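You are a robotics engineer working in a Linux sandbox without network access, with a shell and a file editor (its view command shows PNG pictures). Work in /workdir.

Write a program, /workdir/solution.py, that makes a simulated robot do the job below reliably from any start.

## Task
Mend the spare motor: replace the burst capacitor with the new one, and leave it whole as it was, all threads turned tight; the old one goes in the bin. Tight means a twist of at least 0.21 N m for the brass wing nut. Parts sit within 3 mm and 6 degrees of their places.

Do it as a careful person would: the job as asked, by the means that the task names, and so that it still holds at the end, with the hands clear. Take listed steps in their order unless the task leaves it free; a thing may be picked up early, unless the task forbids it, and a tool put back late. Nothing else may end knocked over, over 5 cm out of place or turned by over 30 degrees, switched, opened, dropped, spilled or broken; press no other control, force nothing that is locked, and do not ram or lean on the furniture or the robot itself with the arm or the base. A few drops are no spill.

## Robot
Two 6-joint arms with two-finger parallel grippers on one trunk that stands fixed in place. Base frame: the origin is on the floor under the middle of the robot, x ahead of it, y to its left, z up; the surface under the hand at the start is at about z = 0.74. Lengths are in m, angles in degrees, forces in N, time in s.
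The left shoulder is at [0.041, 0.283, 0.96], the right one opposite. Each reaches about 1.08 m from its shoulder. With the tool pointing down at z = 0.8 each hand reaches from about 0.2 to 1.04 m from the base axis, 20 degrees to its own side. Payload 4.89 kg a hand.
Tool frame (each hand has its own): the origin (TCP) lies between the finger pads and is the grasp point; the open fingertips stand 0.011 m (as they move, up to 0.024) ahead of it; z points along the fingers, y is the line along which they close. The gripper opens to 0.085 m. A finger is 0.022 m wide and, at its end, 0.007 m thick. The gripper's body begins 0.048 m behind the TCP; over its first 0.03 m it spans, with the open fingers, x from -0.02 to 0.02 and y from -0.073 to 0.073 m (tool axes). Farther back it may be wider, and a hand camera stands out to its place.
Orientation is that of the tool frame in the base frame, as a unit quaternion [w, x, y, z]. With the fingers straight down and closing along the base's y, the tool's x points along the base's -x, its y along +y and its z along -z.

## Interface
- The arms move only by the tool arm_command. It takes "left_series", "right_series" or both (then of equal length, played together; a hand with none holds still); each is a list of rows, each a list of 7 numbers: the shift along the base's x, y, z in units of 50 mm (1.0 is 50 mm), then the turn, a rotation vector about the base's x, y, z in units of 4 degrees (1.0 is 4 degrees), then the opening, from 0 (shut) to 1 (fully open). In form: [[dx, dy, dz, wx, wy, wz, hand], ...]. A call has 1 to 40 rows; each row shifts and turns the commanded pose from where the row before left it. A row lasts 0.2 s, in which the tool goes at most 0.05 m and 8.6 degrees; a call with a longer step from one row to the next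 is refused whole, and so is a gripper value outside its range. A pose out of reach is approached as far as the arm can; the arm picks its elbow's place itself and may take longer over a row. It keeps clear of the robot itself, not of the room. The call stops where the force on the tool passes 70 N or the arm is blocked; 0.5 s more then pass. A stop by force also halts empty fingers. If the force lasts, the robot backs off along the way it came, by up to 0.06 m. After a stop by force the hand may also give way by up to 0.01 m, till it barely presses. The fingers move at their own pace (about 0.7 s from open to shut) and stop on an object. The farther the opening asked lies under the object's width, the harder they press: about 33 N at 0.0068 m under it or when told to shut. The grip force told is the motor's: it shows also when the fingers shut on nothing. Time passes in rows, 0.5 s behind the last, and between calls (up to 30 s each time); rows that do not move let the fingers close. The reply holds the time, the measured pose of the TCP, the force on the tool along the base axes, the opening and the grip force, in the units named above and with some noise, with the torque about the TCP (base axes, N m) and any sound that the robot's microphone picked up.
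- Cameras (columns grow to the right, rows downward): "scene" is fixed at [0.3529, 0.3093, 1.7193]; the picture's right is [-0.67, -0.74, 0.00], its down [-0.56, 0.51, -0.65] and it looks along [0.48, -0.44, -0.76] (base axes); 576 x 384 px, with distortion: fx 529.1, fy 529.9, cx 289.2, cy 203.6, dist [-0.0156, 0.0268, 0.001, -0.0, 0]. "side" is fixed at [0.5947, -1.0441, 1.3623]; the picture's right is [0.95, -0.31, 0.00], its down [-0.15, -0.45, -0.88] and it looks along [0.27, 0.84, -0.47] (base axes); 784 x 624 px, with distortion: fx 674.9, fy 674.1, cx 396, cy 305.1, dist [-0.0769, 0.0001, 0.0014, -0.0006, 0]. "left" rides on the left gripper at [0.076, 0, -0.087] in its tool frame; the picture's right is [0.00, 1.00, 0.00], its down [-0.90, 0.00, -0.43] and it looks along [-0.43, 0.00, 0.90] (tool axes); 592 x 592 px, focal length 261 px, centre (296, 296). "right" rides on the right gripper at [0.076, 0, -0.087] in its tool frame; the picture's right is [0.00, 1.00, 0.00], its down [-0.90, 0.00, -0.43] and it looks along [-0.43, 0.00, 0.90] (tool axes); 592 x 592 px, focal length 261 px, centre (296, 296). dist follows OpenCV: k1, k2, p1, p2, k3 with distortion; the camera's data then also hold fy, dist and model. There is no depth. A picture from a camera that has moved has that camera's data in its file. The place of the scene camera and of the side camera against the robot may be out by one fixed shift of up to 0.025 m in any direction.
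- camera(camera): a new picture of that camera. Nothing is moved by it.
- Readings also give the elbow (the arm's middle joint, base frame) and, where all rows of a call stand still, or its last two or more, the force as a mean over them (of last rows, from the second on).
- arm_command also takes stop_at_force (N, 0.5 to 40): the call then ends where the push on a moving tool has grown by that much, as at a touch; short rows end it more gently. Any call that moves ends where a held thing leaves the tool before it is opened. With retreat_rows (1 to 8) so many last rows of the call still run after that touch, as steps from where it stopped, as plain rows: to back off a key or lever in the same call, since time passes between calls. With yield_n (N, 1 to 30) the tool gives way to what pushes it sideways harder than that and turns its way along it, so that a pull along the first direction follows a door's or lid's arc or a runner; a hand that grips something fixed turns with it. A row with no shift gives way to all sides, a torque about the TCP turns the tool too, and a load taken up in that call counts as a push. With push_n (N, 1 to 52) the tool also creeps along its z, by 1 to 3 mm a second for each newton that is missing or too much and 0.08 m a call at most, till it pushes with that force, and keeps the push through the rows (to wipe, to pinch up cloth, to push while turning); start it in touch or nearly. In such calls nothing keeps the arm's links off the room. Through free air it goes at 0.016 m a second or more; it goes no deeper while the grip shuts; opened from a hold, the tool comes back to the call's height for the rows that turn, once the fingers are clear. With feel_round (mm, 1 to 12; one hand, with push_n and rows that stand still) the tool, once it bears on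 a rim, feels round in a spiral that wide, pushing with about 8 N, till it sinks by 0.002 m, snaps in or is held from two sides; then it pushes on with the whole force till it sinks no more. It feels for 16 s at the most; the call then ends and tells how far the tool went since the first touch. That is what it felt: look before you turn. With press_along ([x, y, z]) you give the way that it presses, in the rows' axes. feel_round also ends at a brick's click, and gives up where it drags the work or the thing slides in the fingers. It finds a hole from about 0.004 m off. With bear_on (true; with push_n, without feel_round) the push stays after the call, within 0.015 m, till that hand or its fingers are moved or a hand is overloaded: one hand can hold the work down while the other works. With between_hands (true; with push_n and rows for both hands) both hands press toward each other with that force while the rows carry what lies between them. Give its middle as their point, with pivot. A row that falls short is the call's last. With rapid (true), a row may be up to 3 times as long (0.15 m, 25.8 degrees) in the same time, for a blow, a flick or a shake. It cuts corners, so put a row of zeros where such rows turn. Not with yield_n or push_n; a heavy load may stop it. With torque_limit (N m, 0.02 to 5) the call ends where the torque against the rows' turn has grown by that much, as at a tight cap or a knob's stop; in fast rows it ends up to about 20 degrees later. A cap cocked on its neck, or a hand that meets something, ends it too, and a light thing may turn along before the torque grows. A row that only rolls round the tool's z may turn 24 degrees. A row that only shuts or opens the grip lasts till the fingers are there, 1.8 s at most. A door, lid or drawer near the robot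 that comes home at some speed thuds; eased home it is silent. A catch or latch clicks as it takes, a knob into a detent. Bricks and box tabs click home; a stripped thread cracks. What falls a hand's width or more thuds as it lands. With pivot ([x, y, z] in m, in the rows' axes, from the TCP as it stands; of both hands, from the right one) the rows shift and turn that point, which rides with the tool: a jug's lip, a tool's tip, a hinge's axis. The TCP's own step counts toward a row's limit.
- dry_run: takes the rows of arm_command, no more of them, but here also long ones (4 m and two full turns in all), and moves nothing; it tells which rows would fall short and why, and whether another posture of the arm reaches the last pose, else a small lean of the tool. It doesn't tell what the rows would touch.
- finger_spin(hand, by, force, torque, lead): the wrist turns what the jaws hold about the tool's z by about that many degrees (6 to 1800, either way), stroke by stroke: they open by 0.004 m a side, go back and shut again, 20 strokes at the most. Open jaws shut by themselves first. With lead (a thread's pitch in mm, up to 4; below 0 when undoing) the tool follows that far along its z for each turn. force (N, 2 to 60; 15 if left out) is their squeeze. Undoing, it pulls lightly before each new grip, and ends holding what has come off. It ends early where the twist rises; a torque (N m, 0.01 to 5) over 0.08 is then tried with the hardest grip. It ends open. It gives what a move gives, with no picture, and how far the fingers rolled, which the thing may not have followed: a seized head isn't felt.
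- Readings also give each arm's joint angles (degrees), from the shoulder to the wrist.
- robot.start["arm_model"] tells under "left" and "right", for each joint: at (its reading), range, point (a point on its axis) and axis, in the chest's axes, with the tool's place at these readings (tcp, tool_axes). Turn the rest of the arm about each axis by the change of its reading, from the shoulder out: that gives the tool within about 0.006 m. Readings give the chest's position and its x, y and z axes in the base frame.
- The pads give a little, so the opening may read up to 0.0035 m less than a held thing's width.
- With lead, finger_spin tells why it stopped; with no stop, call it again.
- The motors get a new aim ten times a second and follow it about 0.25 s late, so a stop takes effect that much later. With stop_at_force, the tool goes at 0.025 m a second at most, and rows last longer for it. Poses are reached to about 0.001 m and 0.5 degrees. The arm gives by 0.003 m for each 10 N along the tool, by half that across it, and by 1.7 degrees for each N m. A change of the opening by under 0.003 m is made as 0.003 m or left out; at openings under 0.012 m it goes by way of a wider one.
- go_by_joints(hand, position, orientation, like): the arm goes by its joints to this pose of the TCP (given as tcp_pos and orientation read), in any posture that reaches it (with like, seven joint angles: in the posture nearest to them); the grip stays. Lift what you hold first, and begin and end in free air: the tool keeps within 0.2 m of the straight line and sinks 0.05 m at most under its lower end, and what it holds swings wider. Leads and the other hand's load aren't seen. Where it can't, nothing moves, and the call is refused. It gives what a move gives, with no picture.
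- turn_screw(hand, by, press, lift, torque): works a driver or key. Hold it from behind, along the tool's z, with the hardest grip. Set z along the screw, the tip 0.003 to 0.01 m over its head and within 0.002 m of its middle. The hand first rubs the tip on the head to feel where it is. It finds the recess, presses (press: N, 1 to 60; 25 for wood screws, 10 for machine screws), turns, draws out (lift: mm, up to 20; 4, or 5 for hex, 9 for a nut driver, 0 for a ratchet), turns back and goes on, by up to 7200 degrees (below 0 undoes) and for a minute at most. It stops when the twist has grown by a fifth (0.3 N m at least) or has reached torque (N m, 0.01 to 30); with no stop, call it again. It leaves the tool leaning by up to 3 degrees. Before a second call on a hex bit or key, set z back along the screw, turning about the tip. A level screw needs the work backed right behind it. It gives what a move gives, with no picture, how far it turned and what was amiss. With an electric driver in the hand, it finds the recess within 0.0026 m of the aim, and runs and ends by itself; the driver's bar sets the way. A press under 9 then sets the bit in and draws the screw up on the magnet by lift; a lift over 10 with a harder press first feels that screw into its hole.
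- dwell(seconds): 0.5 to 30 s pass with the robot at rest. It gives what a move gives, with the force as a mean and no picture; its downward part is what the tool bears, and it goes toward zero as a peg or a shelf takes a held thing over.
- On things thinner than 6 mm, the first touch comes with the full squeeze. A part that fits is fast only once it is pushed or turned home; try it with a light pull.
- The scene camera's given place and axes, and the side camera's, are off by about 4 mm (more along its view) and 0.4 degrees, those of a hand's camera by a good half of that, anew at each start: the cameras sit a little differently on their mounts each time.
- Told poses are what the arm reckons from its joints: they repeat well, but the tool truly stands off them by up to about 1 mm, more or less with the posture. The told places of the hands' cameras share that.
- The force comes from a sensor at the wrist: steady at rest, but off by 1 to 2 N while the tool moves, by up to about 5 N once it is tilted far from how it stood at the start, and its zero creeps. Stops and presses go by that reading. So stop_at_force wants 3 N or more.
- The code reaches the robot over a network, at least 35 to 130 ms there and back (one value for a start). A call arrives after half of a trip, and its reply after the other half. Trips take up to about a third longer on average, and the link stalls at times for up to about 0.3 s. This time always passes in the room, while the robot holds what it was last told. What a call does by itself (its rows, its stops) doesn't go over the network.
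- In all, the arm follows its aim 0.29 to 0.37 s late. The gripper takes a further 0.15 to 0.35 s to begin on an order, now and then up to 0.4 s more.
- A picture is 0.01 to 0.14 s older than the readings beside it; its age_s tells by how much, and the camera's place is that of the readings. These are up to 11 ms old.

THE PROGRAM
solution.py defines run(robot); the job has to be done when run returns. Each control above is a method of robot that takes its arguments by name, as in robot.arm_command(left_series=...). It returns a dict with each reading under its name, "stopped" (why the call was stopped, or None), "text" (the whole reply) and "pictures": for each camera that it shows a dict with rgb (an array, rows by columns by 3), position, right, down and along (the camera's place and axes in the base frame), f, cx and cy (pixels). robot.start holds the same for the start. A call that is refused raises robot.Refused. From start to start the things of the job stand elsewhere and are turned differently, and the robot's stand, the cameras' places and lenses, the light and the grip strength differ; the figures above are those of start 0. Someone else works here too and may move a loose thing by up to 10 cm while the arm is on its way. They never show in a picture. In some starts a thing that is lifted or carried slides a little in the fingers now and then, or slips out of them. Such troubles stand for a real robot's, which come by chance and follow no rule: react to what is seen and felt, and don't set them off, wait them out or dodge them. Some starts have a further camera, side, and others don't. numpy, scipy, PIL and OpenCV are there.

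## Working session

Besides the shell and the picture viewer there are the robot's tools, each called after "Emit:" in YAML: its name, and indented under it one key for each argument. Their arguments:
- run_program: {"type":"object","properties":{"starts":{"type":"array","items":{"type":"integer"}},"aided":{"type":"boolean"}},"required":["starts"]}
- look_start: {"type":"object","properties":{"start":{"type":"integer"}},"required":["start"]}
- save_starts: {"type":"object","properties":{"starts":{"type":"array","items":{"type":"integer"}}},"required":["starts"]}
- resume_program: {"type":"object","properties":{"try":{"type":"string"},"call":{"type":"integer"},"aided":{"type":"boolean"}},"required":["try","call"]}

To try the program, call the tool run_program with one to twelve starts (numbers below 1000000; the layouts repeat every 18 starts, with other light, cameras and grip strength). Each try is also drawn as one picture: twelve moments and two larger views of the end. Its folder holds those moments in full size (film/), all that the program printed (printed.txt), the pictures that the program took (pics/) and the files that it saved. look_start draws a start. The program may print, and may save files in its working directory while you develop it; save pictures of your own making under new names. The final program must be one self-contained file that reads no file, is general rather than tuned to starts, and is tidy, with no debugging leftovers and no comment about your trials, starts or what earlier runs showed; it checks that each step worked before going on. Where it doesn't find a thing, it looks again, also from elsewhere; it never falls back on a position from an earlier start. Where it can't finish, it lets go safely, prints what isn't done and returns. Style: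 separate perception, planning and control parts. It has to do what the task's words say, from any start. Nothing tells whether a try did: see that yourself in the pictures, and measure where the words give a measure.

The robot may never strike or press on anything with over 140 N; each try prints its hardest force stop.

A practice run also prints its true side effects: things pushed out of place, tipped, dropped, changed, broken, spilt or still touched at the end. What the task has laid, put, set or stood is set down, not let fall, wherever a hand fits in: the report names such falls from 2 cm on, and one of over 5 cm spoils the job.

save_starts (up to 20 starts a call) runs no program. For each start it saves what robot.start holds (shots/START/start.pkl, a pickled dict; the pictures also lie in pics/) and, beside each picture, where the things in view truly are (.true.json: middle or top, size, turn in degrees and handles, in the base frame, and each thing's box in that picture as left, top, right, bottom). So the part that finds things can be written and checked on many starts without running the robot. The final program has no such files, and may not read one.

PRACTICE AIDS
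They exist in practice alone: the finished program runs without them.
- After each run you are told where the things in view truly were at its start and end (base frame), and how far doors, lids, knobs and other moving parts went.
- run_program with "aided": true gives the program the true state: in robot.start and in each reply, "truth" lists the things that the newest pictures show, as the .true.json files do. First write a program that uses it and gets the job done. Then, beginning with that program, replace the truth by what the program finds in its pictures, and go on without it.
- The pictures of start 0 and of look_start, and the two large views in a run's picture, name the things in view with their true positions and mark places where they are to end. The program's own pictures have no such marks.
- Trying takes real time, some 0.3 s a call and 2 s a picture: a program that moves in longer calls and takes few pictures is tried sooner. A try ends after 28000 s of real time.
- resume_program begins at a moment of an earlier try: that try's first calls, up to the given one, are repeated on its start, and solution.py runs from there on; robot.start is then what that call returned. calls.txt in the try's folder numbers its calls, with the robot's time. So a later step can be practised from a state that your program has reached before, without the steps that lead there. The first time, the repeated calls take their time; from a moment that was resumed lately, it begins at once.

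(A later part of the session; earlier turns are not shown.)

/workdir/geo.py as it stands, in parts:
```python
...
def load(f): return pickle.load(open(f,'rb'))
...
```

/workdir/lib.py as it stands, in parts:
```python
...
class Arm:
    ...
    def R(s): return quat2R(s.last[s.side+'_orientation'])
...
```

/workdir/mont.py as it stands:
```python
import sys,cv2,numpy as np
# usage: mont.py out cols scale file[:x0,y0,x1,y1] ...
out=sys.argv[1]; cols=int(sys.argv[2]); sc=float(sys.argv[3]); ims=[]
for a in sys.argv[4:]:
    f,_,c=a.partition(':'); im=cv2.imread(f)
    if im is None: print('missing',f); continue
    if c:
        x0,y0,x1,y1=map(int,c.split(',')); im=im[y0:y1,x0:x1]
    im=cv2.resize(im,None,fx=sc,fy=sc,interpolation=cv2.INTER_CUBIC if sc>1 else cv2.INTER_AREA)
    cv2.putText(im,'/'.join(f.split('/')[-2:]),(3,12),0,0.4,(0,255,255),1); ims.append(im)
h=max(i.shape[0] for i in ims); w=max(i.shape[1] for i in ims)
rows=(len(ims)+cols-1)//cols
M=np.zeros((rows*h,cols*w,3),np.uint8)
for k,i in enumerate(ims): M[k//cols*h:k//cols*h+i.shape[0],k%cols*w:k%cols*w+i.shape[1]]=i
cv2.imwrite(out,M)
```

View /workdir/v/a.png

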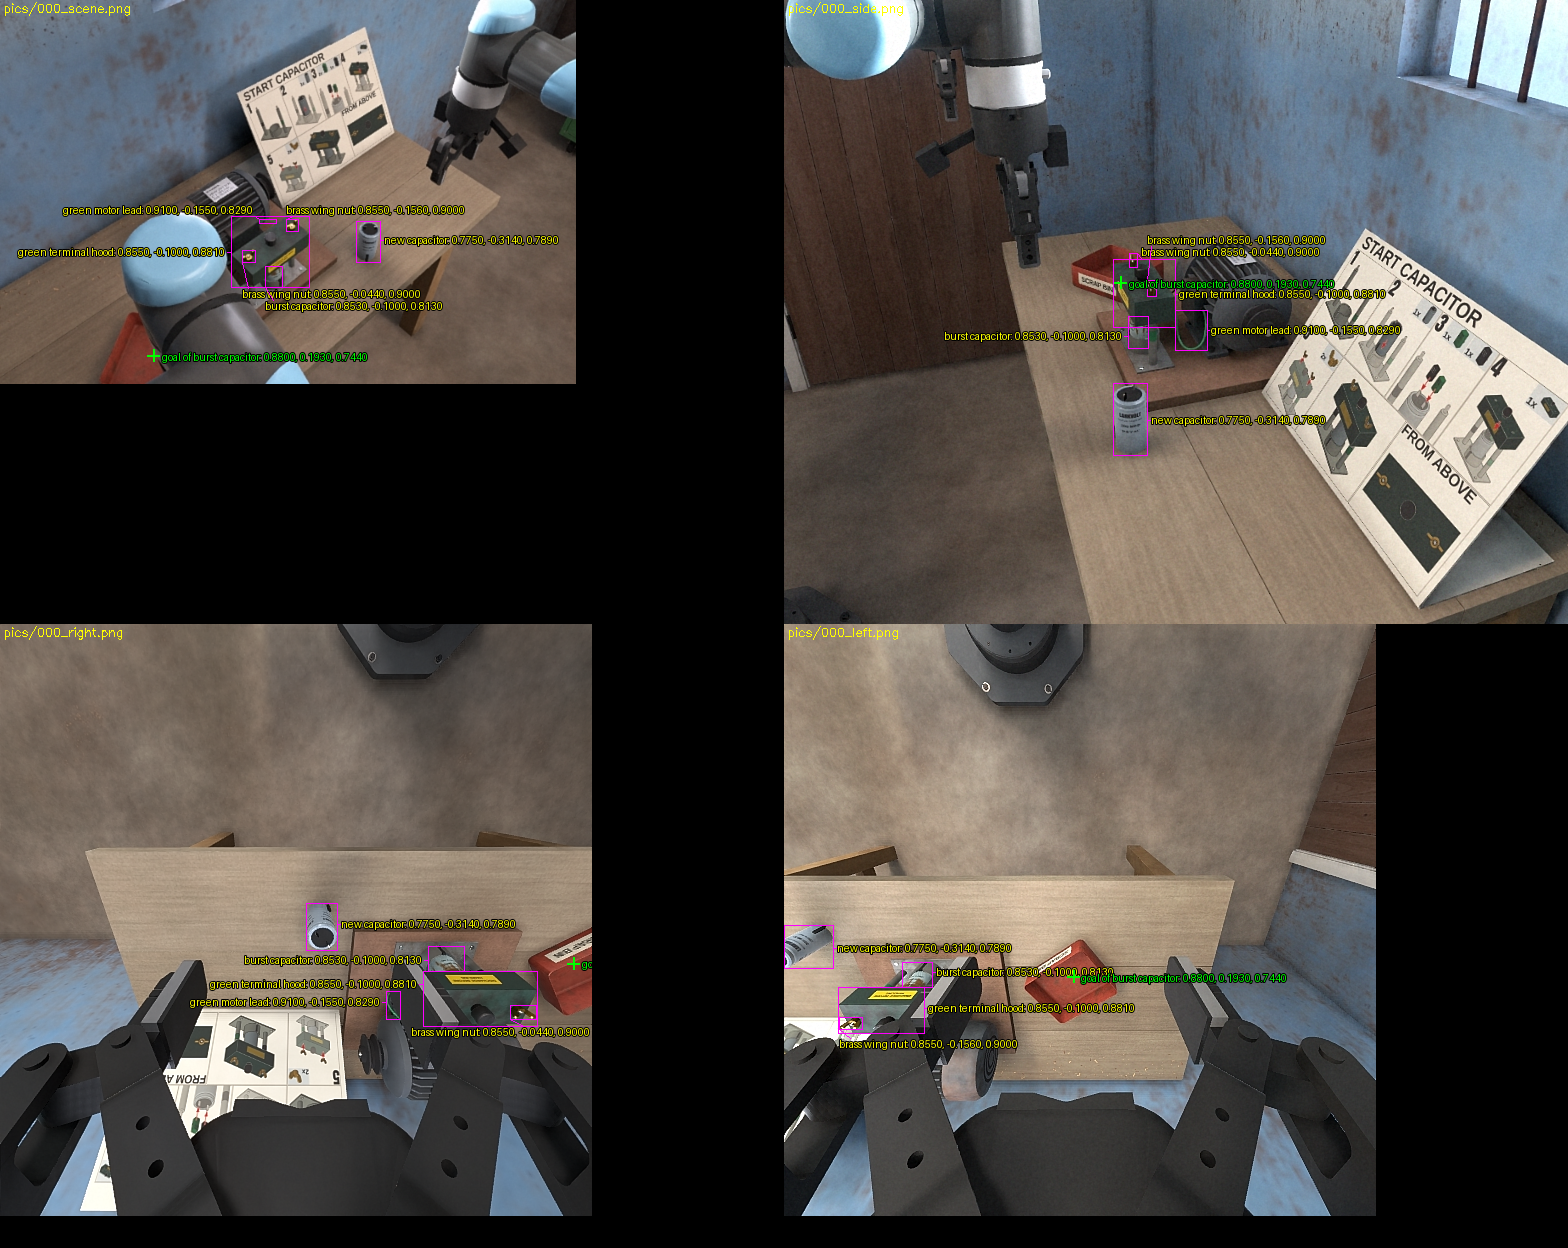

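View /workdir/v/b.png

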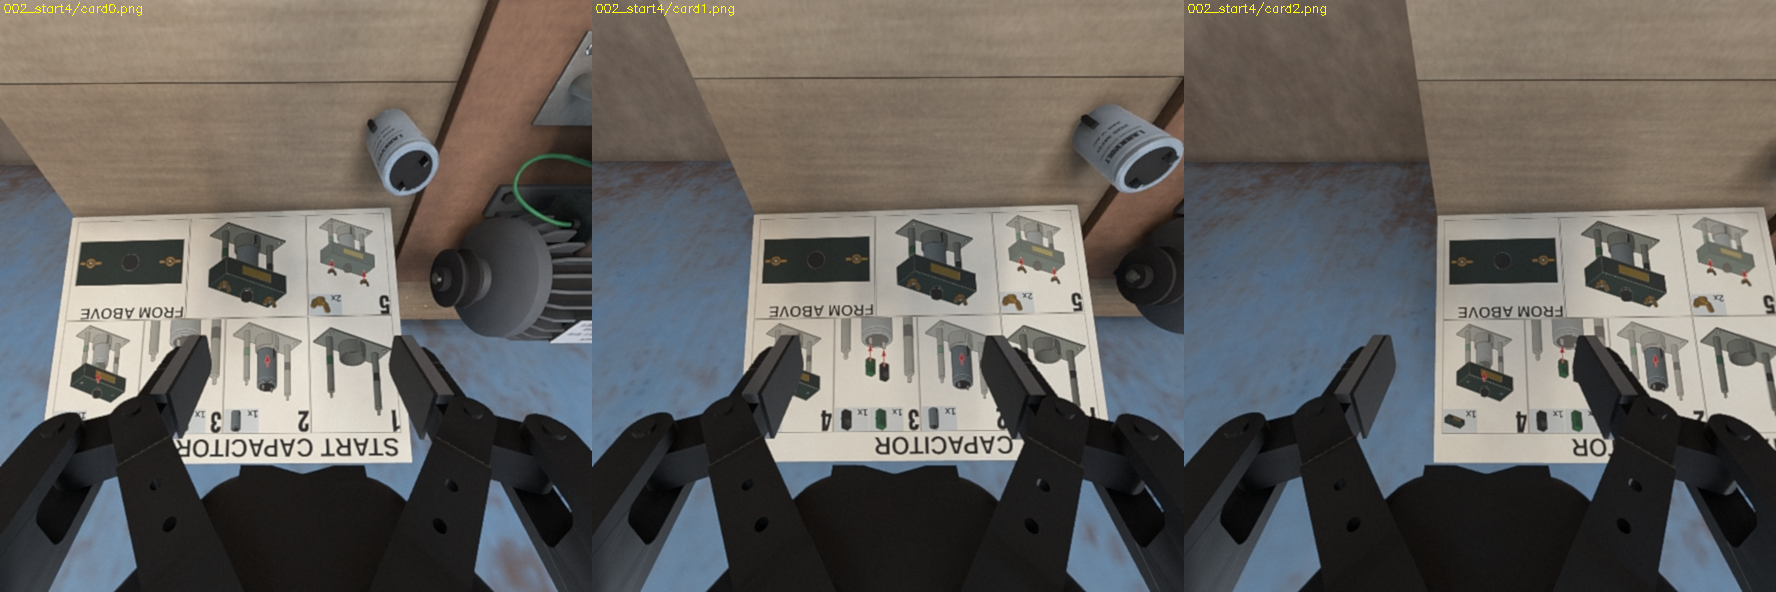

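```bash
cd /workdir; cat e4.py e10.py; python - <<'E'
import json,glob,numpy as np
for i in range(18):
    d={}
    for f in sorted(glob.glob(f'shots/{i}/pics/*.true.json')):
        for t in json.load(open(f))['things']: d[t['name']]=t
    H=np.array(d['green terminal hood']['centre'][:2]); n=d['new capacitor']; b=d.get('scrap tray')
    print(i,H,'cap',np.round(np.array(n['centre'][:2])-H,3),n['yaw'],'bin',b and (b['top'][:2],b['yaw']))
E
```

```text
def unnut(a,n,park):
    n=np.array(n[:2])
    a.go([n[0],n[1],0.96],w=0.04); a.go(R=down(0)); a.go(R=down(-90))
    a.quiet=True
    for k in range(24):
        a.sync(); a.go([n[0],n[1],0.918+0.0005*k],down(-90),step=0.01,rest=1)
        a.grip(0.0); p0=a.p
        a.roll(180,dz=0.0005,rest=2); p1=a.p; f1=a.F
        if k<2: n=(p0+p1)[:2]/2
        if k>=10:
            a.by([0,0,0.003],rest=2,tag='pull')
        print(k,np.round(p0*1000,1),np.round(p1*1000,1),f1,round((a.p[2]-p1[2])*1000,1),a.F[2],a.w,[ (t['centre'][2],t['yaw'],t['tilt']) for t in truth(a.last,'brass wing nut') if abs(t['centre'][1]-n[1])<0.01])
        if a.p[2]-p1[2]>0.002: break
        if k>=10: a.by([0,0,-0.003])
        a.grip(0.04)
        a.roll(-180)
    a.quiet=False
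    a.by([0,0,0.03],step=0.005); a.pic('n%d'%(n[1]*1000)); tp(a.tr,'nut')
    a.go([park[0],park[1],0.96],down(0))
    a.go([park[0],park[1],0.78]); a.by([0,0,-0.03],stop_at_force=3,step=0.003)
    a.grip(0.04); a.by([0,0,0.05]); a.pic('p%d'%(n[1]*1000)); tp(a.tr,'nut')
    a.by([0,0,0.15])
def run(robot):
    a=Arm(robot,'right')
    H=np.array(truth(robot.start,'green terminal hood')[0]['centre'])
    unnut(a,H+[0,-0.056,0],[0.62,-0.2])
    unnut(a,H+[0,0.056,0],[0.62,-0.13])
    a.go([H[0],H[1],0.96],down(0),w=0.05)
    a.go([H[0],H[1],0.920],step=0.01); a.pic('h0')
    a.grip(0); a.pic('h1')
    a.by([0,0,0.02],step=0.005); tp(a.last,'hood')
    a.by([0,0,0.05],step=0.01); a.pic('h2'); a.pic('s0','side')
    a.go([0.65,-0.38,0.99]); a.go([0.65,-0.38,0.83]); a.by([0,0,-0.03],stop_at_force=4,step=0.003)
    a.grip(0.05); a.by([0,0,0.05]); a.pic('h3'); a.by([0,0,0.12])
    a.go([H[0],H[1],0.97],down(0),w=0.085); a.pic('c0');tp(a.tr)
    a.go([H[0],H[1],0.92],down(0),w=0.085); a.pic('c1')
    a.go([H[0],H[1],0.93],down(90),w=0.085); a.pic('c2')
    a.go(R=down(0));a.go([H[0],H[1],0.93],down(-90),w=0.085); a.pic('c3')
    a.go([H[0]-0.08,H[1],0.93],down(0))
    a.go([H[0]-0.05,H[1],0.86],Ry(-35)@DOWN); a.pic('c4')
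    a.go([H[0]-0.08,H[1],0.96],down(0))
    a.pic('s1','side');tp(a.tr)
def run(robot):
    a=Arm(robot,'right'); a.quiet=True
    H=np.array([0.7548,-0.0504])
    a.by([0,0,0.06]); a.go([0.6493,-0.3805,0.99],down(0),w=0.05); a.go([0.6493,-0.3805,0.86]); a.pic('h0'); a.go([0.6493,-0.3805,0.812],step=0.01); a.grip(0)
    a.by([0,0,0.17]); a.go([H[0],H[1],0.98]); a.pic('h1')
    a.quiet=False
    for off in [(0.002,0),(0,0.003),(0,0)]:
        a.go([H[0]+off[0],H[1]+off[1],0.945]); a.by([0,0,-0.03],stop_at_force=5,step=0.003)
        if off[0] or off[1]: a.go([a.cp[0],a.cp[1],0.945])
    a.quiet=True
    a.grip(0.05); a.by([0,0,0.05]); tp(a.last,'hood')
    a.go([0.6195,-0.2005,0.96],down(-21),w=0.04); a.go([0.6195,-0.2005,0.80]); a.pic('n0'); a.go([0.6195,-0.2005,0.7665],step=0.01); a.grip(0); a.pic('n1')
    a.by([0,0,0.19]); S=np.array([0.7554,-0.107]); a.go([*S,0.95],down(90)); a.pic('n2')
    def st(): return [ (t['centre'],t['yaw'],t['tilt']) for t in truth(a.last,'brass wing nut') if t['centre'][2]>0.8]
    for off in [(0.003,0),(0.002,0),(0,0.002),(0,0.001),(0,0)]:
        a.go([*(S+off),0.935]); a.by([0,0,-0.015],stop_at_force=4,step=0.002); print(off,a.p,a.F,st())
        if off[0] or off[1]: a.go([a.cp[0],a.cp[1],0.935])
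    a.by([0,0,-0.0015],rest=2); a.log('press')
    z0=a.p[2]
    for k in range(16):
        a.roll(-180,dz=-0.0005,rest=2,torque_limit=0.12,rate=12)
        print(k,np.round(a.p*1000,1),round(a.yaw),a.F,a.M[2],st(),a.last['stopped'])
        if a.last['stopped']: break
        if k<2:
            a.by([0,0,0.003],rest=2); a.log('pull'); a.by([0,0,-0.003])
        z=a.p[2]
        a.grip(0.04); a.roll(180); a.sync(); a.go([*S,z],down(90)); a.grip(0)
    for k in range(30):
        a.roll(-2,rest=2); print(round(a.yaw,1),a.M[2],a.w,st())
        if abs(a.M[2])>0.6: break
0 [ 0.855 -0.1  ] cap [-0.08  -0.214] -133.0 bin ([0.88, 0.193], -54.0)
1 [ 0.855 -0.1  ] cap [-0.119 -0.324] 159.0 bin ([0.835, 0.188], -117.0)
2 [0.755 0.   ] cap [-0.007 -0.175] -61.0 bin ([0.809, 0.324], -87.0)
3 [ 0.755 -0.15 ] cap [-0.108 -0.068] 30.0 bin ([0.689, 0.131], -62.0)
4 [ 0.755 -0.05 ] cap [ 0.045 -0.206] -29.0 bin ([0.838, 0.278], -89.0)
5 [0.805 0.   ] cap [ 0.061 -0.261] -113.0 bin ([0.937, 0.271], -113.0)
6 [ 0.755 -0.05 ] cap [-0.139 -0.108] 143.0 bin ([0.744, 0.282], -57.0)
7 [ 0.805 -0.1  ] cap [-0.08  -0.214] -18.0 bin ([0.815, 0.179], -100.0)
8 [ 0.755 -0.1  ] cap [-0.093  0.058] -46.0 bin ([0.841, 0.245], -112.0)
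9 [ 0.755 -0.05 ] cap [-0.027 -0.233] 179.0 bin ([0.864, 0.227], -113.0)
10 [0.805 0.   ] cap [-0.079 -0.028] -70.0 bin ([0.905, 0.336], -71.0)
11 [0.855 0.   ] cap [-0.124  0.032] 160.0 bin ([0.928, 0.32], -111.0)
12 [ 0.855 -0.15 ] cap [ 0.029 -0.342] -114.0 bin ([0.799, 0.121], -103.0)
13 [ 0.755 -0.05 ] cap [-0.064 -0.225] -169.0 bin ([0.797, 0.296], -99.0)
14 [ 0.805 -0.1  ] cap [ 0.011 -0.317] 102.0 bin ([0.913, 0.185], -116.0)
15 [ 0.855 -0.05 ] cap [ 0.005 -0.233] 135.0 bin ([0.873, 0.293], -67.0)
16 [0.805 0.   ] cap [-0.114 -0.169] 101.0 bin ([0.932, 0.327], -105.0)
17 [0.855 0.05 ] cap [ 0.    -0.268] -103.0 bin ([0.868, 0.364], -96.0)
```

```bash
cd /workdir; tail -32 runs/012_start4/printed.txt | cut -c1-190; python - <<'E'
import pickle
s=pickle.load(open('shots/0/start.pkl','rb'))
print([k for k in s]); print(s['arm_model']['right']); print({k:v for k,v in s['pictures']['right'].items() if k!='rgb'})
E
```

```text
1 [ 755.5 -106.7  923.2] -90 [-1.1  0.   0.8] -0.01 [([0.755, -0.106, 0.905], 91.0, 0)] None
2 [ 755.4 -106.4  922.3] -90 [1.5 2.2 0.3] 0.0 [([0.755, -0.106, 0.904], -89.0, 0)] None
3 [ 755.5 -106.9  921.6] -90 [ 2.9  2.  -0.1] 0.03 [([0.755, -0.106, 0.904], 91.0, 0)] None
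4 [ 755.3 -107.3  920.7] -90 [ 0.6 -0.2 -1.6] -0.02 [([0.755, -0.106, 0.903], -89.0, 0)] None
5 [ 755.2 -107.4  920.7] -90 [ 0.  -0.6  0.1] 0.0 [([0.755, -0.106, 0.903], 92.0, 0)] None
6 [ 755.2 -107.   919.6] -90 [ 0.3 -0.5 -2.2] 0.02 [([0.755, -0.106, 0.902], -88.0, 0)] None
7 [ 755.6 -106.3  918.9] -90 [2.7 2.2 0.4] 0.02 [([0.755, -0.106, 0.902], 92.0, 0)] None
8 [ 755.7 -106.8  918.3] -90 [2.1 2.2 0.2] 0.02 [([0.755, -0.106, 0.901], -88.0, 0)] None
9 [ 755.5 -107.6  917.7] -90 [-2.1 -2.6  0. ] 0.04 [([0.755, -0.106, 0.901], 92.0, 0)] None
10 [ 755.4 -106.8  917.6] -91 [2.6 1.7 0.5] 0.01 [([0.755, -0.106, 0.9], -88.0, 0)] None
11 [ 755.4 -107.   917.3] -90 [ 0.7 -0.5  0.2] -0.04 [([0.755, -0.106, 0.9], 98.0, 0)] None
12 [ 755.5 -106.8  917.6] 71 [ 0.5 -0.1  0. ] -0.18 [([0.755, -0.106, 0.9], 90.0, 0)] stopped in row 4 (right hand): the torque grew by the amount asked; the commanded pose is now the measur
69.9 0.04 0.012 [([0.755, -0.106, 0.9], 90.0, 0)]
68.0 0.14 0.012 [([0.755, -0.106, 0.9], 89.0, 0)]
66.0 0.17 0.012 [([0.755, -0.106, 0.9], 88.0, 0)]
64.0 0.11 0.012 [([0.755, -0.106, 0.9], 86.0, 0)]
62.1 0.13 0.012 [([0.755, -0.106, 0.9], 84.0, 0)]
60.0 0.14 0.0124 [([0.755, -0.106, 0.9], 82.0, 0)]
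58.0 0.24 0.0124 [([0.755, -0.106, 0.9], 81.0, 0)]
56.2 0.24 0.0124 [([0.755, -0.106, 0.9], 79.0, 0)]
54.0 0.3 0.0124 [([0.755, -0.106, 0.9], 77.0, 0)]
52.2 0.32 0.0124 [([0.755, -0.106, 0.9], 75.0, 0)]
50.1 0.37 0.0124 [([0.755, -0.106, 0.9], 73.0, 0)]
48.5 0.41 0.0128 [([0.755, -0.106, 0.9], 72.0, 0)]
46.4 0.42 0.0128 [([0.755, -0.106, 0.9], 70.0, 0)]
44.6 0.37 0.0128 [([0.755, -0.106, 0.9], 68.0, 0)]
42.6 0.4 0.0128 [([0.755, -0.106, 0.9], 66.0, 0)]
40.4 0.4 0.0128 [([0.755, -0.106, 0.9], 64.0, 0)]
38.5 0.49 0.0128 [([0.755, -0.106, 0.9], 62.0, 0)]
36.4 0.54 0.0128 [([0.755, -0.106, 0.9], 60.0, 0)]
34.7 0.53 0.0128 [([0.755, -0.106, 0.9], 59.0, 0)]
32.6 0.63 0.0128 [([0.755, -0.106, 0.9], 57.0, 0)]
['stopped', 'text', 'time', 'left_tcp_pos', 'left_orientation', 'left_wrist_force', 'left_moment', 'left_width', 'left_grip_force', 'left_joint angles', 'left_elbow', 'right_tcp_pos', 'right_orientation', 'right_wrist_force', 'right_moment', 'right_width', 'right_grip_force', 'right_joint angles', 'right_elbow', 'chest position', 'chest axes', 'pictures', 'arm_model']
{'at': [-6.37, 13.14, 0.0, 83.71, 96.93, 90.16, -6.33], 'range': [[-170.0, 170.0], [-95.0, 112.0], [0.0, 0.0], [2.0, 164.0], [-66.0, 273.0], [-170.0, 170.0], [-175.0, 175.0]], 'point': [[0.06, -0.42, 0.0], [0.0753, -0.2829, 0.0], [0.0753, -0.2829, 0.0], [0.1568, -0.4238, 0.4139], [0.5436, -0.4669, 0.3671], [0.5577, -0.3407, 0.3671], [0.6572, -0.3521, 0.2672]], 'axis': [[0.0, 0.0, 1.0], [0.1109, 0.9938, 0.0], [0.0, 0.0, 0.0], [0.1109, 0.9938, 0.0], [-0.1109, -0.9938, 0.0], [-0.9938, 0.1109, -0.0013], [0.001, -0.003, -1.0]], 'slides': [False, False, False, False, False, False, False], 'tcp': [0.6573, -0.3525, 0.1251], 'tool_axes': [[-1.0, 0.0006, -0.001], [0.0006, 1.0, -0.003], [0.001, -0.003, -1.0]]}
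{'position': array([ 0.5808, -0.3525,  1.1718]), 'right': array([-2.0e-04,  1.0e+00, -2.7e-03]), 'down': array([0.9022, 0.0013, 0.4314]), 'along': array([ 0.4314, -0.0023, -0.9022]), 'f': 260.7, 'cx': 296.0, 'cy': 296.0, 'age_s': 0.049}
```

```bash
cd /workdir; python mont.py v/a.png 3 3 $(for i in 0 1 2 3 4 5; do echo shots/$i/pics/000_right.png:110,315,310,465; done) $(for i in 6 7 8; do echo shots/$i/pics/000_left.png:110,315,310,465; done); python - <<'E'
import pickle,numpy as np
from scipy.spatial.transform import Rotation as Rot
for i in range(0,18,3):
    s=pickle.load(open(f'shots/{i}/start.pkl','rb'))
    for h in ('left','right'):
        p=s['pictures'][h]; q=s[h+'_orientation']; R=Rot.from_quat([*q[1:],q[0]]).as_matrix()
        print(i,h,s[h+'_width'],np.round(R.T@(p['position']-s[h+'_tcp_pos'])*1000,1),np.round(R.T@p['along'],4),p['f'],p['cx'],p['cy'],s['arm_model'][h]['point'][0])
E
```

```text
0 left 0.0851 [ 74.9   0.6 -87.4] [-4.314e-01  5.000e-04  9.021e-01] 260.7 296.0 296.0 [0.06, 0.42, 0.0]
0 right 0.0851 [ 76.2  -0.3 -87. ] [-0.4296  0.0022  0.9031] 260.7 296.0 296.0 [0.06, -0.42, 0.0]
3 left 0.0853 [ 75.4  -0.8 -87.8] [-4.296e-01 -1.000e-04  9.030e-01] 260.7 296.0 296.0 [0.06, 0.42, 0.0]
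3 right 0.0853 [ 75.6   0.5 -87. ] [-4.301e-01  5.000e-04  9.028e-01] 260.7 296.0 296.0 [0.06, -0.42, 0.0]
6 left 0.0851 [ 75.    0.4 -87.6] [-0.4308  0.0018  0.9024] 260.7 296.0 296.0 [0.06, 0.42, 0.0]
6 right 0.0851 [ 75.9  -0.4 -86.9] [-0.4313  0.0015  0.9022] 260.7 296.0 296.0 [0.06, -0.42, 0.0]
9 left 0.0853 [ 75.4   0.9 -87.3] [-4.303e-01 -5.000e-04  9.027e-01] 260.7 296.0 296.0 [0.06, 0.42, 0.0]
9 right 0.0853 [ 76.1  -0.5 -86.9] [-4.304e-01 -1.000e-04  9.027e-01] 260.7 296.0 296.0 [0.06, -0.42, 0.0]
12 left 0.0852 [ 75.8   0.9 -87.3] [-4.294e-01 -2.000e-04  9.031e-01] 260.7 296.0 296.0 [0.06, 0.42, 0.0]
12 right 0.0852 [ 76.4  -0.1 -87. ] [-4.279e-01  8.000e-04  9.038e-01] 260.7 296.0 296.0 [0.06, -0.42, 0.0]
15 left 0.0853 [ 75.   -0.2 -87.4] [-4.309e-01  5.000e-04  9.023e-01] 260.7 296.0 296.0 [0.06, 0.42, 0.0]
15 right 0.0853 [ 75.9   0.2 -86.9] [-4.302e-01  2.000e-04  9.028e-01] 260.7 296.0 296.0 [0.06, -0.42, 0.0]
```

View /workdir/v/a.png

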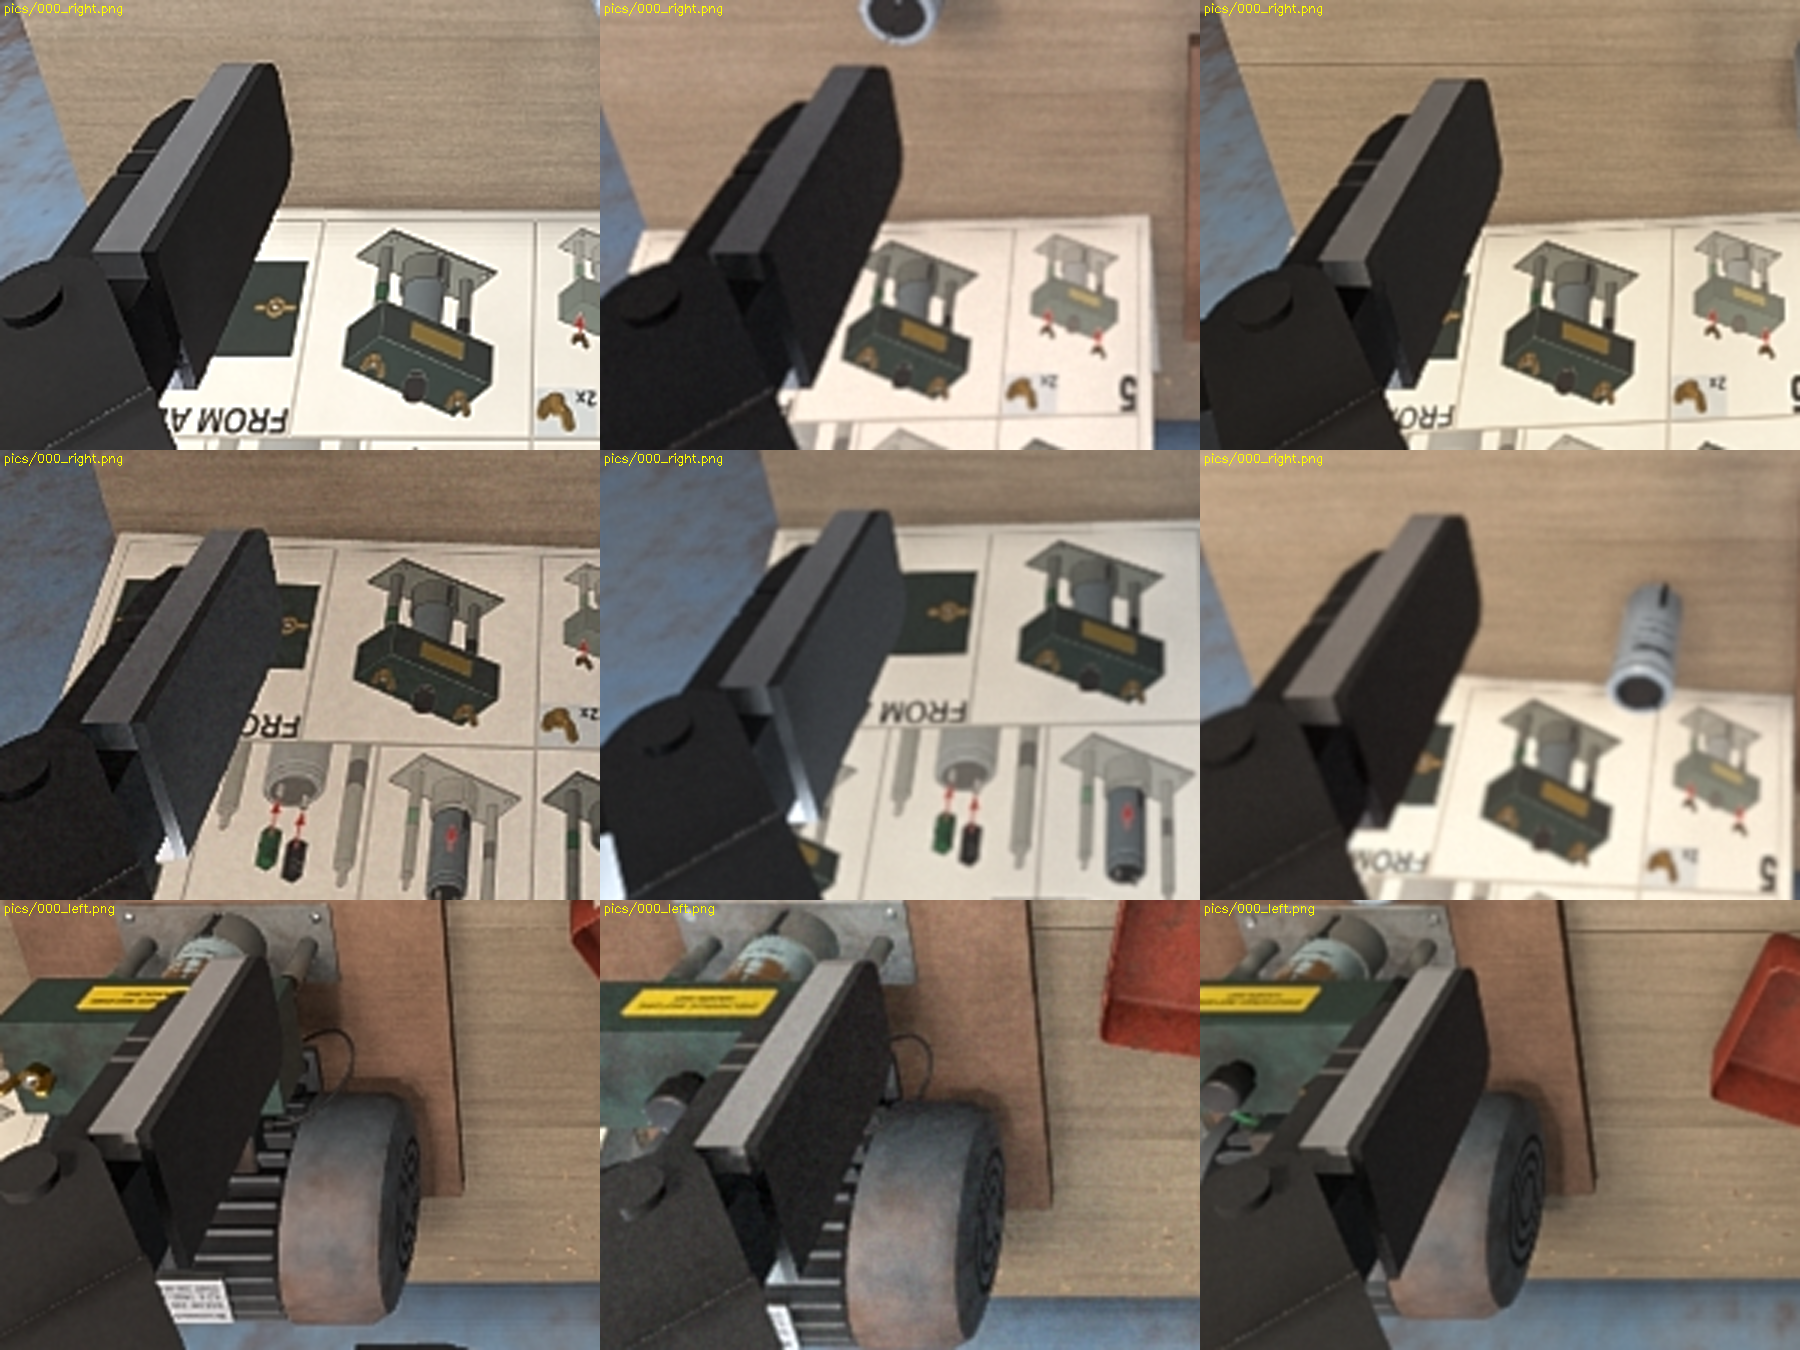

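```bash
cd /workdir; python - <<'E'
import pickle,glob,numpy as np
np.set_printoptions(suppress=True)
for f in sorted(glob.glob('runs/005_start4/*.pkl')+glob.glob('runs/010_start4/*.pkl')):
    d=pickle.load(open(f,'rb')); p=d['pic']
    if 'dist' in p: continue
    R=d['R']; print(f[5:],np.round(d['tcp'],3),round(np.degrees(np.arctan2(-R[1,0],-R[0,0]))),np.round(R.T@(p['position']-d['tcp'])*1000,1),np.round(R.T@p['along'],4),np.round(R.T@p['right'],4))
s=pickle.load(open('shots/4/start.pkl','rb'))
from scipy.spatial.transform import Rotation as Rot
for h in ('right',):
        p=s['pictures'][h]; q=s[h+'_orientation']; R=Rot.from_quat([*q[1:],q[0]]).as_matrix()
        print(np.round(R.T@(p['position']-s[h+'_tcp_pos'])*1000,1),np.round(R.T@p['along'],4))
E
```

```text
005_start4/c0.pkl [ 0.754 -0.05   0.97 ] 0 [ 75.5   0.5 -86.9] [-0.4308  0.0003  0.9024] [-0.0007  1.     -0.0007]
005_start4/c1.pkl [ 0.755 -0.05   0.92 ] 0 [ 75.5   0.4 -86.9] [-0.4304  0.0003  0.9026] [-0.0007  1.     -0.0007]
005_start4/c2.pkl [ 0.755 -0.05   0.93 ] 90 [ 75.2  -0.3 -86.8] [-0.432   0.0006  0.902 ] [-0.0003  1.     -0.0009]
005_start4/c3.pkl [ 0.755 -0.05   0.93 ] -90 [ 76.1   0.2 -86.9] [-0.4294 -0.0008  0.9031] [-0.0016  1.      0.0001]
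005_start4/c4.pkl [ 0.704 -0.051  0.86 ] 0 [ 75.6   0.1 -86.9] [-0.4303  0.0002  0.9027] [ 0.0002  1.     -0.0001]
005_start4/h0.pkl [ 0.755 -0.05   0.92 ] 0 [ 75.9   0.6 -87. ] [-0.4299 -0.0013  0.9028] [-0.001   1.      0.0009]
005_start4/h1.pkl [ 0.755 -0.05   0.92 ] 0 [ 75.9   0.5 -86.9] [-0.4298  0.0003  0.9029] [-0.0008  1.     -0.0008]
005_start4/h2.pkl [ 0.754 -0.05   0.99 ] 0 [ 75.8   0.5 -87.1] [-0.4303 -0.0012  0.9027] [-0.001   1.      0.0009]
005_start4/h3.pkl [ 0.649 -0.382  0.862] 0 [ 75.7   1.  -87.3] [-0.4299 -0.0001  0.9029] [-0.001   1.     -0.0004]
005_start4/n-106.pkl [ 0.755 -0.107  0.957] 90 [ 75.5  -0.1 -86.6] [-0.4318  0.      0.9019] [-0.0005  1.     -0.0002]
005_start4/n4.pkl [0.756 0.005 0.958] 90 [ 75.2  -0.2 -87. ] [-0.4298 -0.0007  0.9029] [-0.0006  1.      0.0005]
005_start4/p-106.pkl [ 0.62  -0.2    0.816] 0 [ 75.7   0.6 -87.1] [-0.4307 -0.0003  0.9024] [-0.0024  1.     -0.0008]
005_start4/p4.pkl [ 0.62  -0.13   0.817] 0 [ 75.4   0.6 -87.2] [-0.4302 -0.0003  0.9028] [-0.0002  1.      0.0001]
010_start4/cup0.pkl [ 0.755 -0.051  0.95 ] 0 [ 75.8   0.8 -86.3] [-0.4319 -0.0012  0.902 ] [-0.0004  1.      0.0012]
010_start4/cup1.pkl [ 0.755 -0.051  0.929] 90 [ 75.   -0.2 -87.1] [-0.4303 -0.0009  0.9027] [-0.0012  1.      0.0004]
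010_start4/new0.pkl [ 0.8   -0.255  0.824] -29 [ 75.5   0.6 -86.2] [-0.43   -0.0005  0.9029] [-0.0003  1.      0.0005]
010_start4/new1.pkl [ 0.8   -0.255  0.994] -29 [ 76.1   0.4 -86.5] [-0.4314 -0.0003  0.9021] [0.     0.9999 0.0003]
010_start4/new2.pkl [ 0.754 -0.051  0.885] -90 [ 76.3   0.3 -86.5] [-0.4313 -0.002   0.9023] [-0.0042  1.      0.0002]
010_start4/new3.pkl [ 0.754 -0.052  0.93 ] -90 [ 76.4  -0.1 -86.8] [-0.4295  0.0004  0.903 ] [ 0.0011  1.     -0.    ]
010_start4/o0.pkl [ 0.755 -0.051  0.847] 90 [ 75.6  -0.3 -86.9] [-0.4309 -0.0002  0.9023] [-0.0013  1.     -0.0004]
010_start4/o1.pkl [ 0.755 -0.051  0.847] 90 [ 75.6  -0.3 -86.9] [-0.4311 -0.0002  0.9023] [-0.0013  1.     -0.0005]
010_start4/o2.pkl [ 0.755 -0.051  0.901] 90 [ 75.5  -0.  -87.5] [-0.431  -0.0002  0.9023] [-0.0012  1.     -0.0005]
[ 75.6   0.2 -87. ] [-0.4302  0.0006  0.9028]
```

```bash
mkdir -p /workdir/src /workdir/dev; cd /workdir; cat > src/a_base.py <<'E'
"""Replace the motor's start capacitor.

The job: take off two wing nuts, the hood and two push-on terminals, stand the burst
capacitor in the bin, seat the new one, and put everything back in reverse order.

Perception fits edge models of the parts to the hand cameras' pictures, planning picks
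hands, grasps and free places, and control makes the guarded moves.
Lengths are in metres, angles in degrees; a pose is a 4 x 4 matrix in the base frame.
"""
import itertools

import cv2
import numpy as np
from scipy.spatial.transform import Rotation

MM = 0.001


class Trouble(Exception):
    """A step did not work out."""


# ======================================================================================
# Poses
# ======================================================================================

def pose(xyz=(0, 0, 0), rot=None):
    result = np.eye(4)
    result[:3, 3] = xyz
    if rot is not None:
        result[:3, :3] = rot
    return result


def shift(x=0.0, y=0.0, z=0.0):
    return pose((x, y, z))


def spin(x=0.0, y=0.0, z=0.0):
    """The turn by this rotation vector."""
    return pose(rot=Rotation.from_rotvec([x, y, z], degrees=True).as_matrix())


def inverse(p):
    return pose(-p[:3, :3].T @ p[:3, 3], p[:3, :3].T)


def apply(p, points):
    return np.asarray(points, float) @ p[:3, :3].T + p[:3, 3]


def place(p):
    return p[:3, 3].copy()


def heading(p):
    """Where the pose's x axis points, seen from above."""
    return np.degrees(np.arctan2(p[1, 0] - p[0, 1], p[0, 0] + p[1, 1]))


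def tilt(p):
    return np.degrees(np.arccos(np.clip(p[2, 2], -1, 1)))


def upright(xyz, yaw=0.0):
    return pose(xyz) @ spin(z=yaw)


def raised(p, height):
    return shift(z=height) @ p


def wrap(angle, period=360.0):
    return (angle + period / 2) % period - period / 2


def gap(a, b):
    """Distance and angle between two poses."""
    turn = Rotation.from_matrix(a[:3, :3].T @ b[:3, :3]).magnitude()
    return np.linalg.norm(a[:3, 3] - b[:3, 3]), np.degrees(turn)


FINGERS_DOWN = spin(y=180)

E
cat > dev/fit0.py <<'E'
import sys,pickle; sys.path.insert(0,'/workdir')
exec(open('/workdir/src/a_base.py').read())
np.set_printoptions(suppress=True,precision=2,linewidth=200)
MOUNT=pose((0.0756,0,-0.087))@spin(y=-25.5)@spin(z=90)
print(MOUNT)
f=260.7
def proj(P):
    c=apply(inverse(MOUNT),P); return c[:,:2]/c[:,2:]*f+296
# mean picture of the finger
ims=[pickle.load(open(f'/workdir/shots/{i}/start.pkl','rb'))['pictures'][h]['rgb'] for i in range(18) for h in ('left','right')]
im=ims[1][:,:,::-1]; S=8
big=cv2.resize((255*(im/255.)**0.7).astype(np.uint8),None,fx=S,fy=S,interpolation=cv2.INTER_CUBIC)
def ln(a,b,c=(0,255,255)):
    u=(proj(np.array([a,b])*MM)+0.0)*S; cv2.line(big,tuple(u[0].astype(int)),tuple(u[1].astype(int)),c,1)
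for s in (-1,1):
    for y in (42.6,44,50):
        ln((11,s*y,11),(11,s*y,-26.5))
    ln((-11,s*42.6,11),(-11,s*42.6,-26.5)); ln((-11,s*42.6,11),(11,s*42.6,11)); ln((11,s*42.6,11),(11,s*50,11)); ln((11,s*42.6,-26.5),(11,s*50,-26.5))
cv2.imwrite('/workdir/v/a.png',np.hstack([big[320*S:460*S,120*S:220*S],big[320*S:460*S,372*S:472*S]]))
E
python dev/fit0.py
```

```text
[[ 0.   -0.9  -0.43  0.08]
 [ 1.    0.    0.    0.  ]
 [ 0.   -0.43  0.9  -0.09]
 [ 0.    0.    0.    1.  ]]
```

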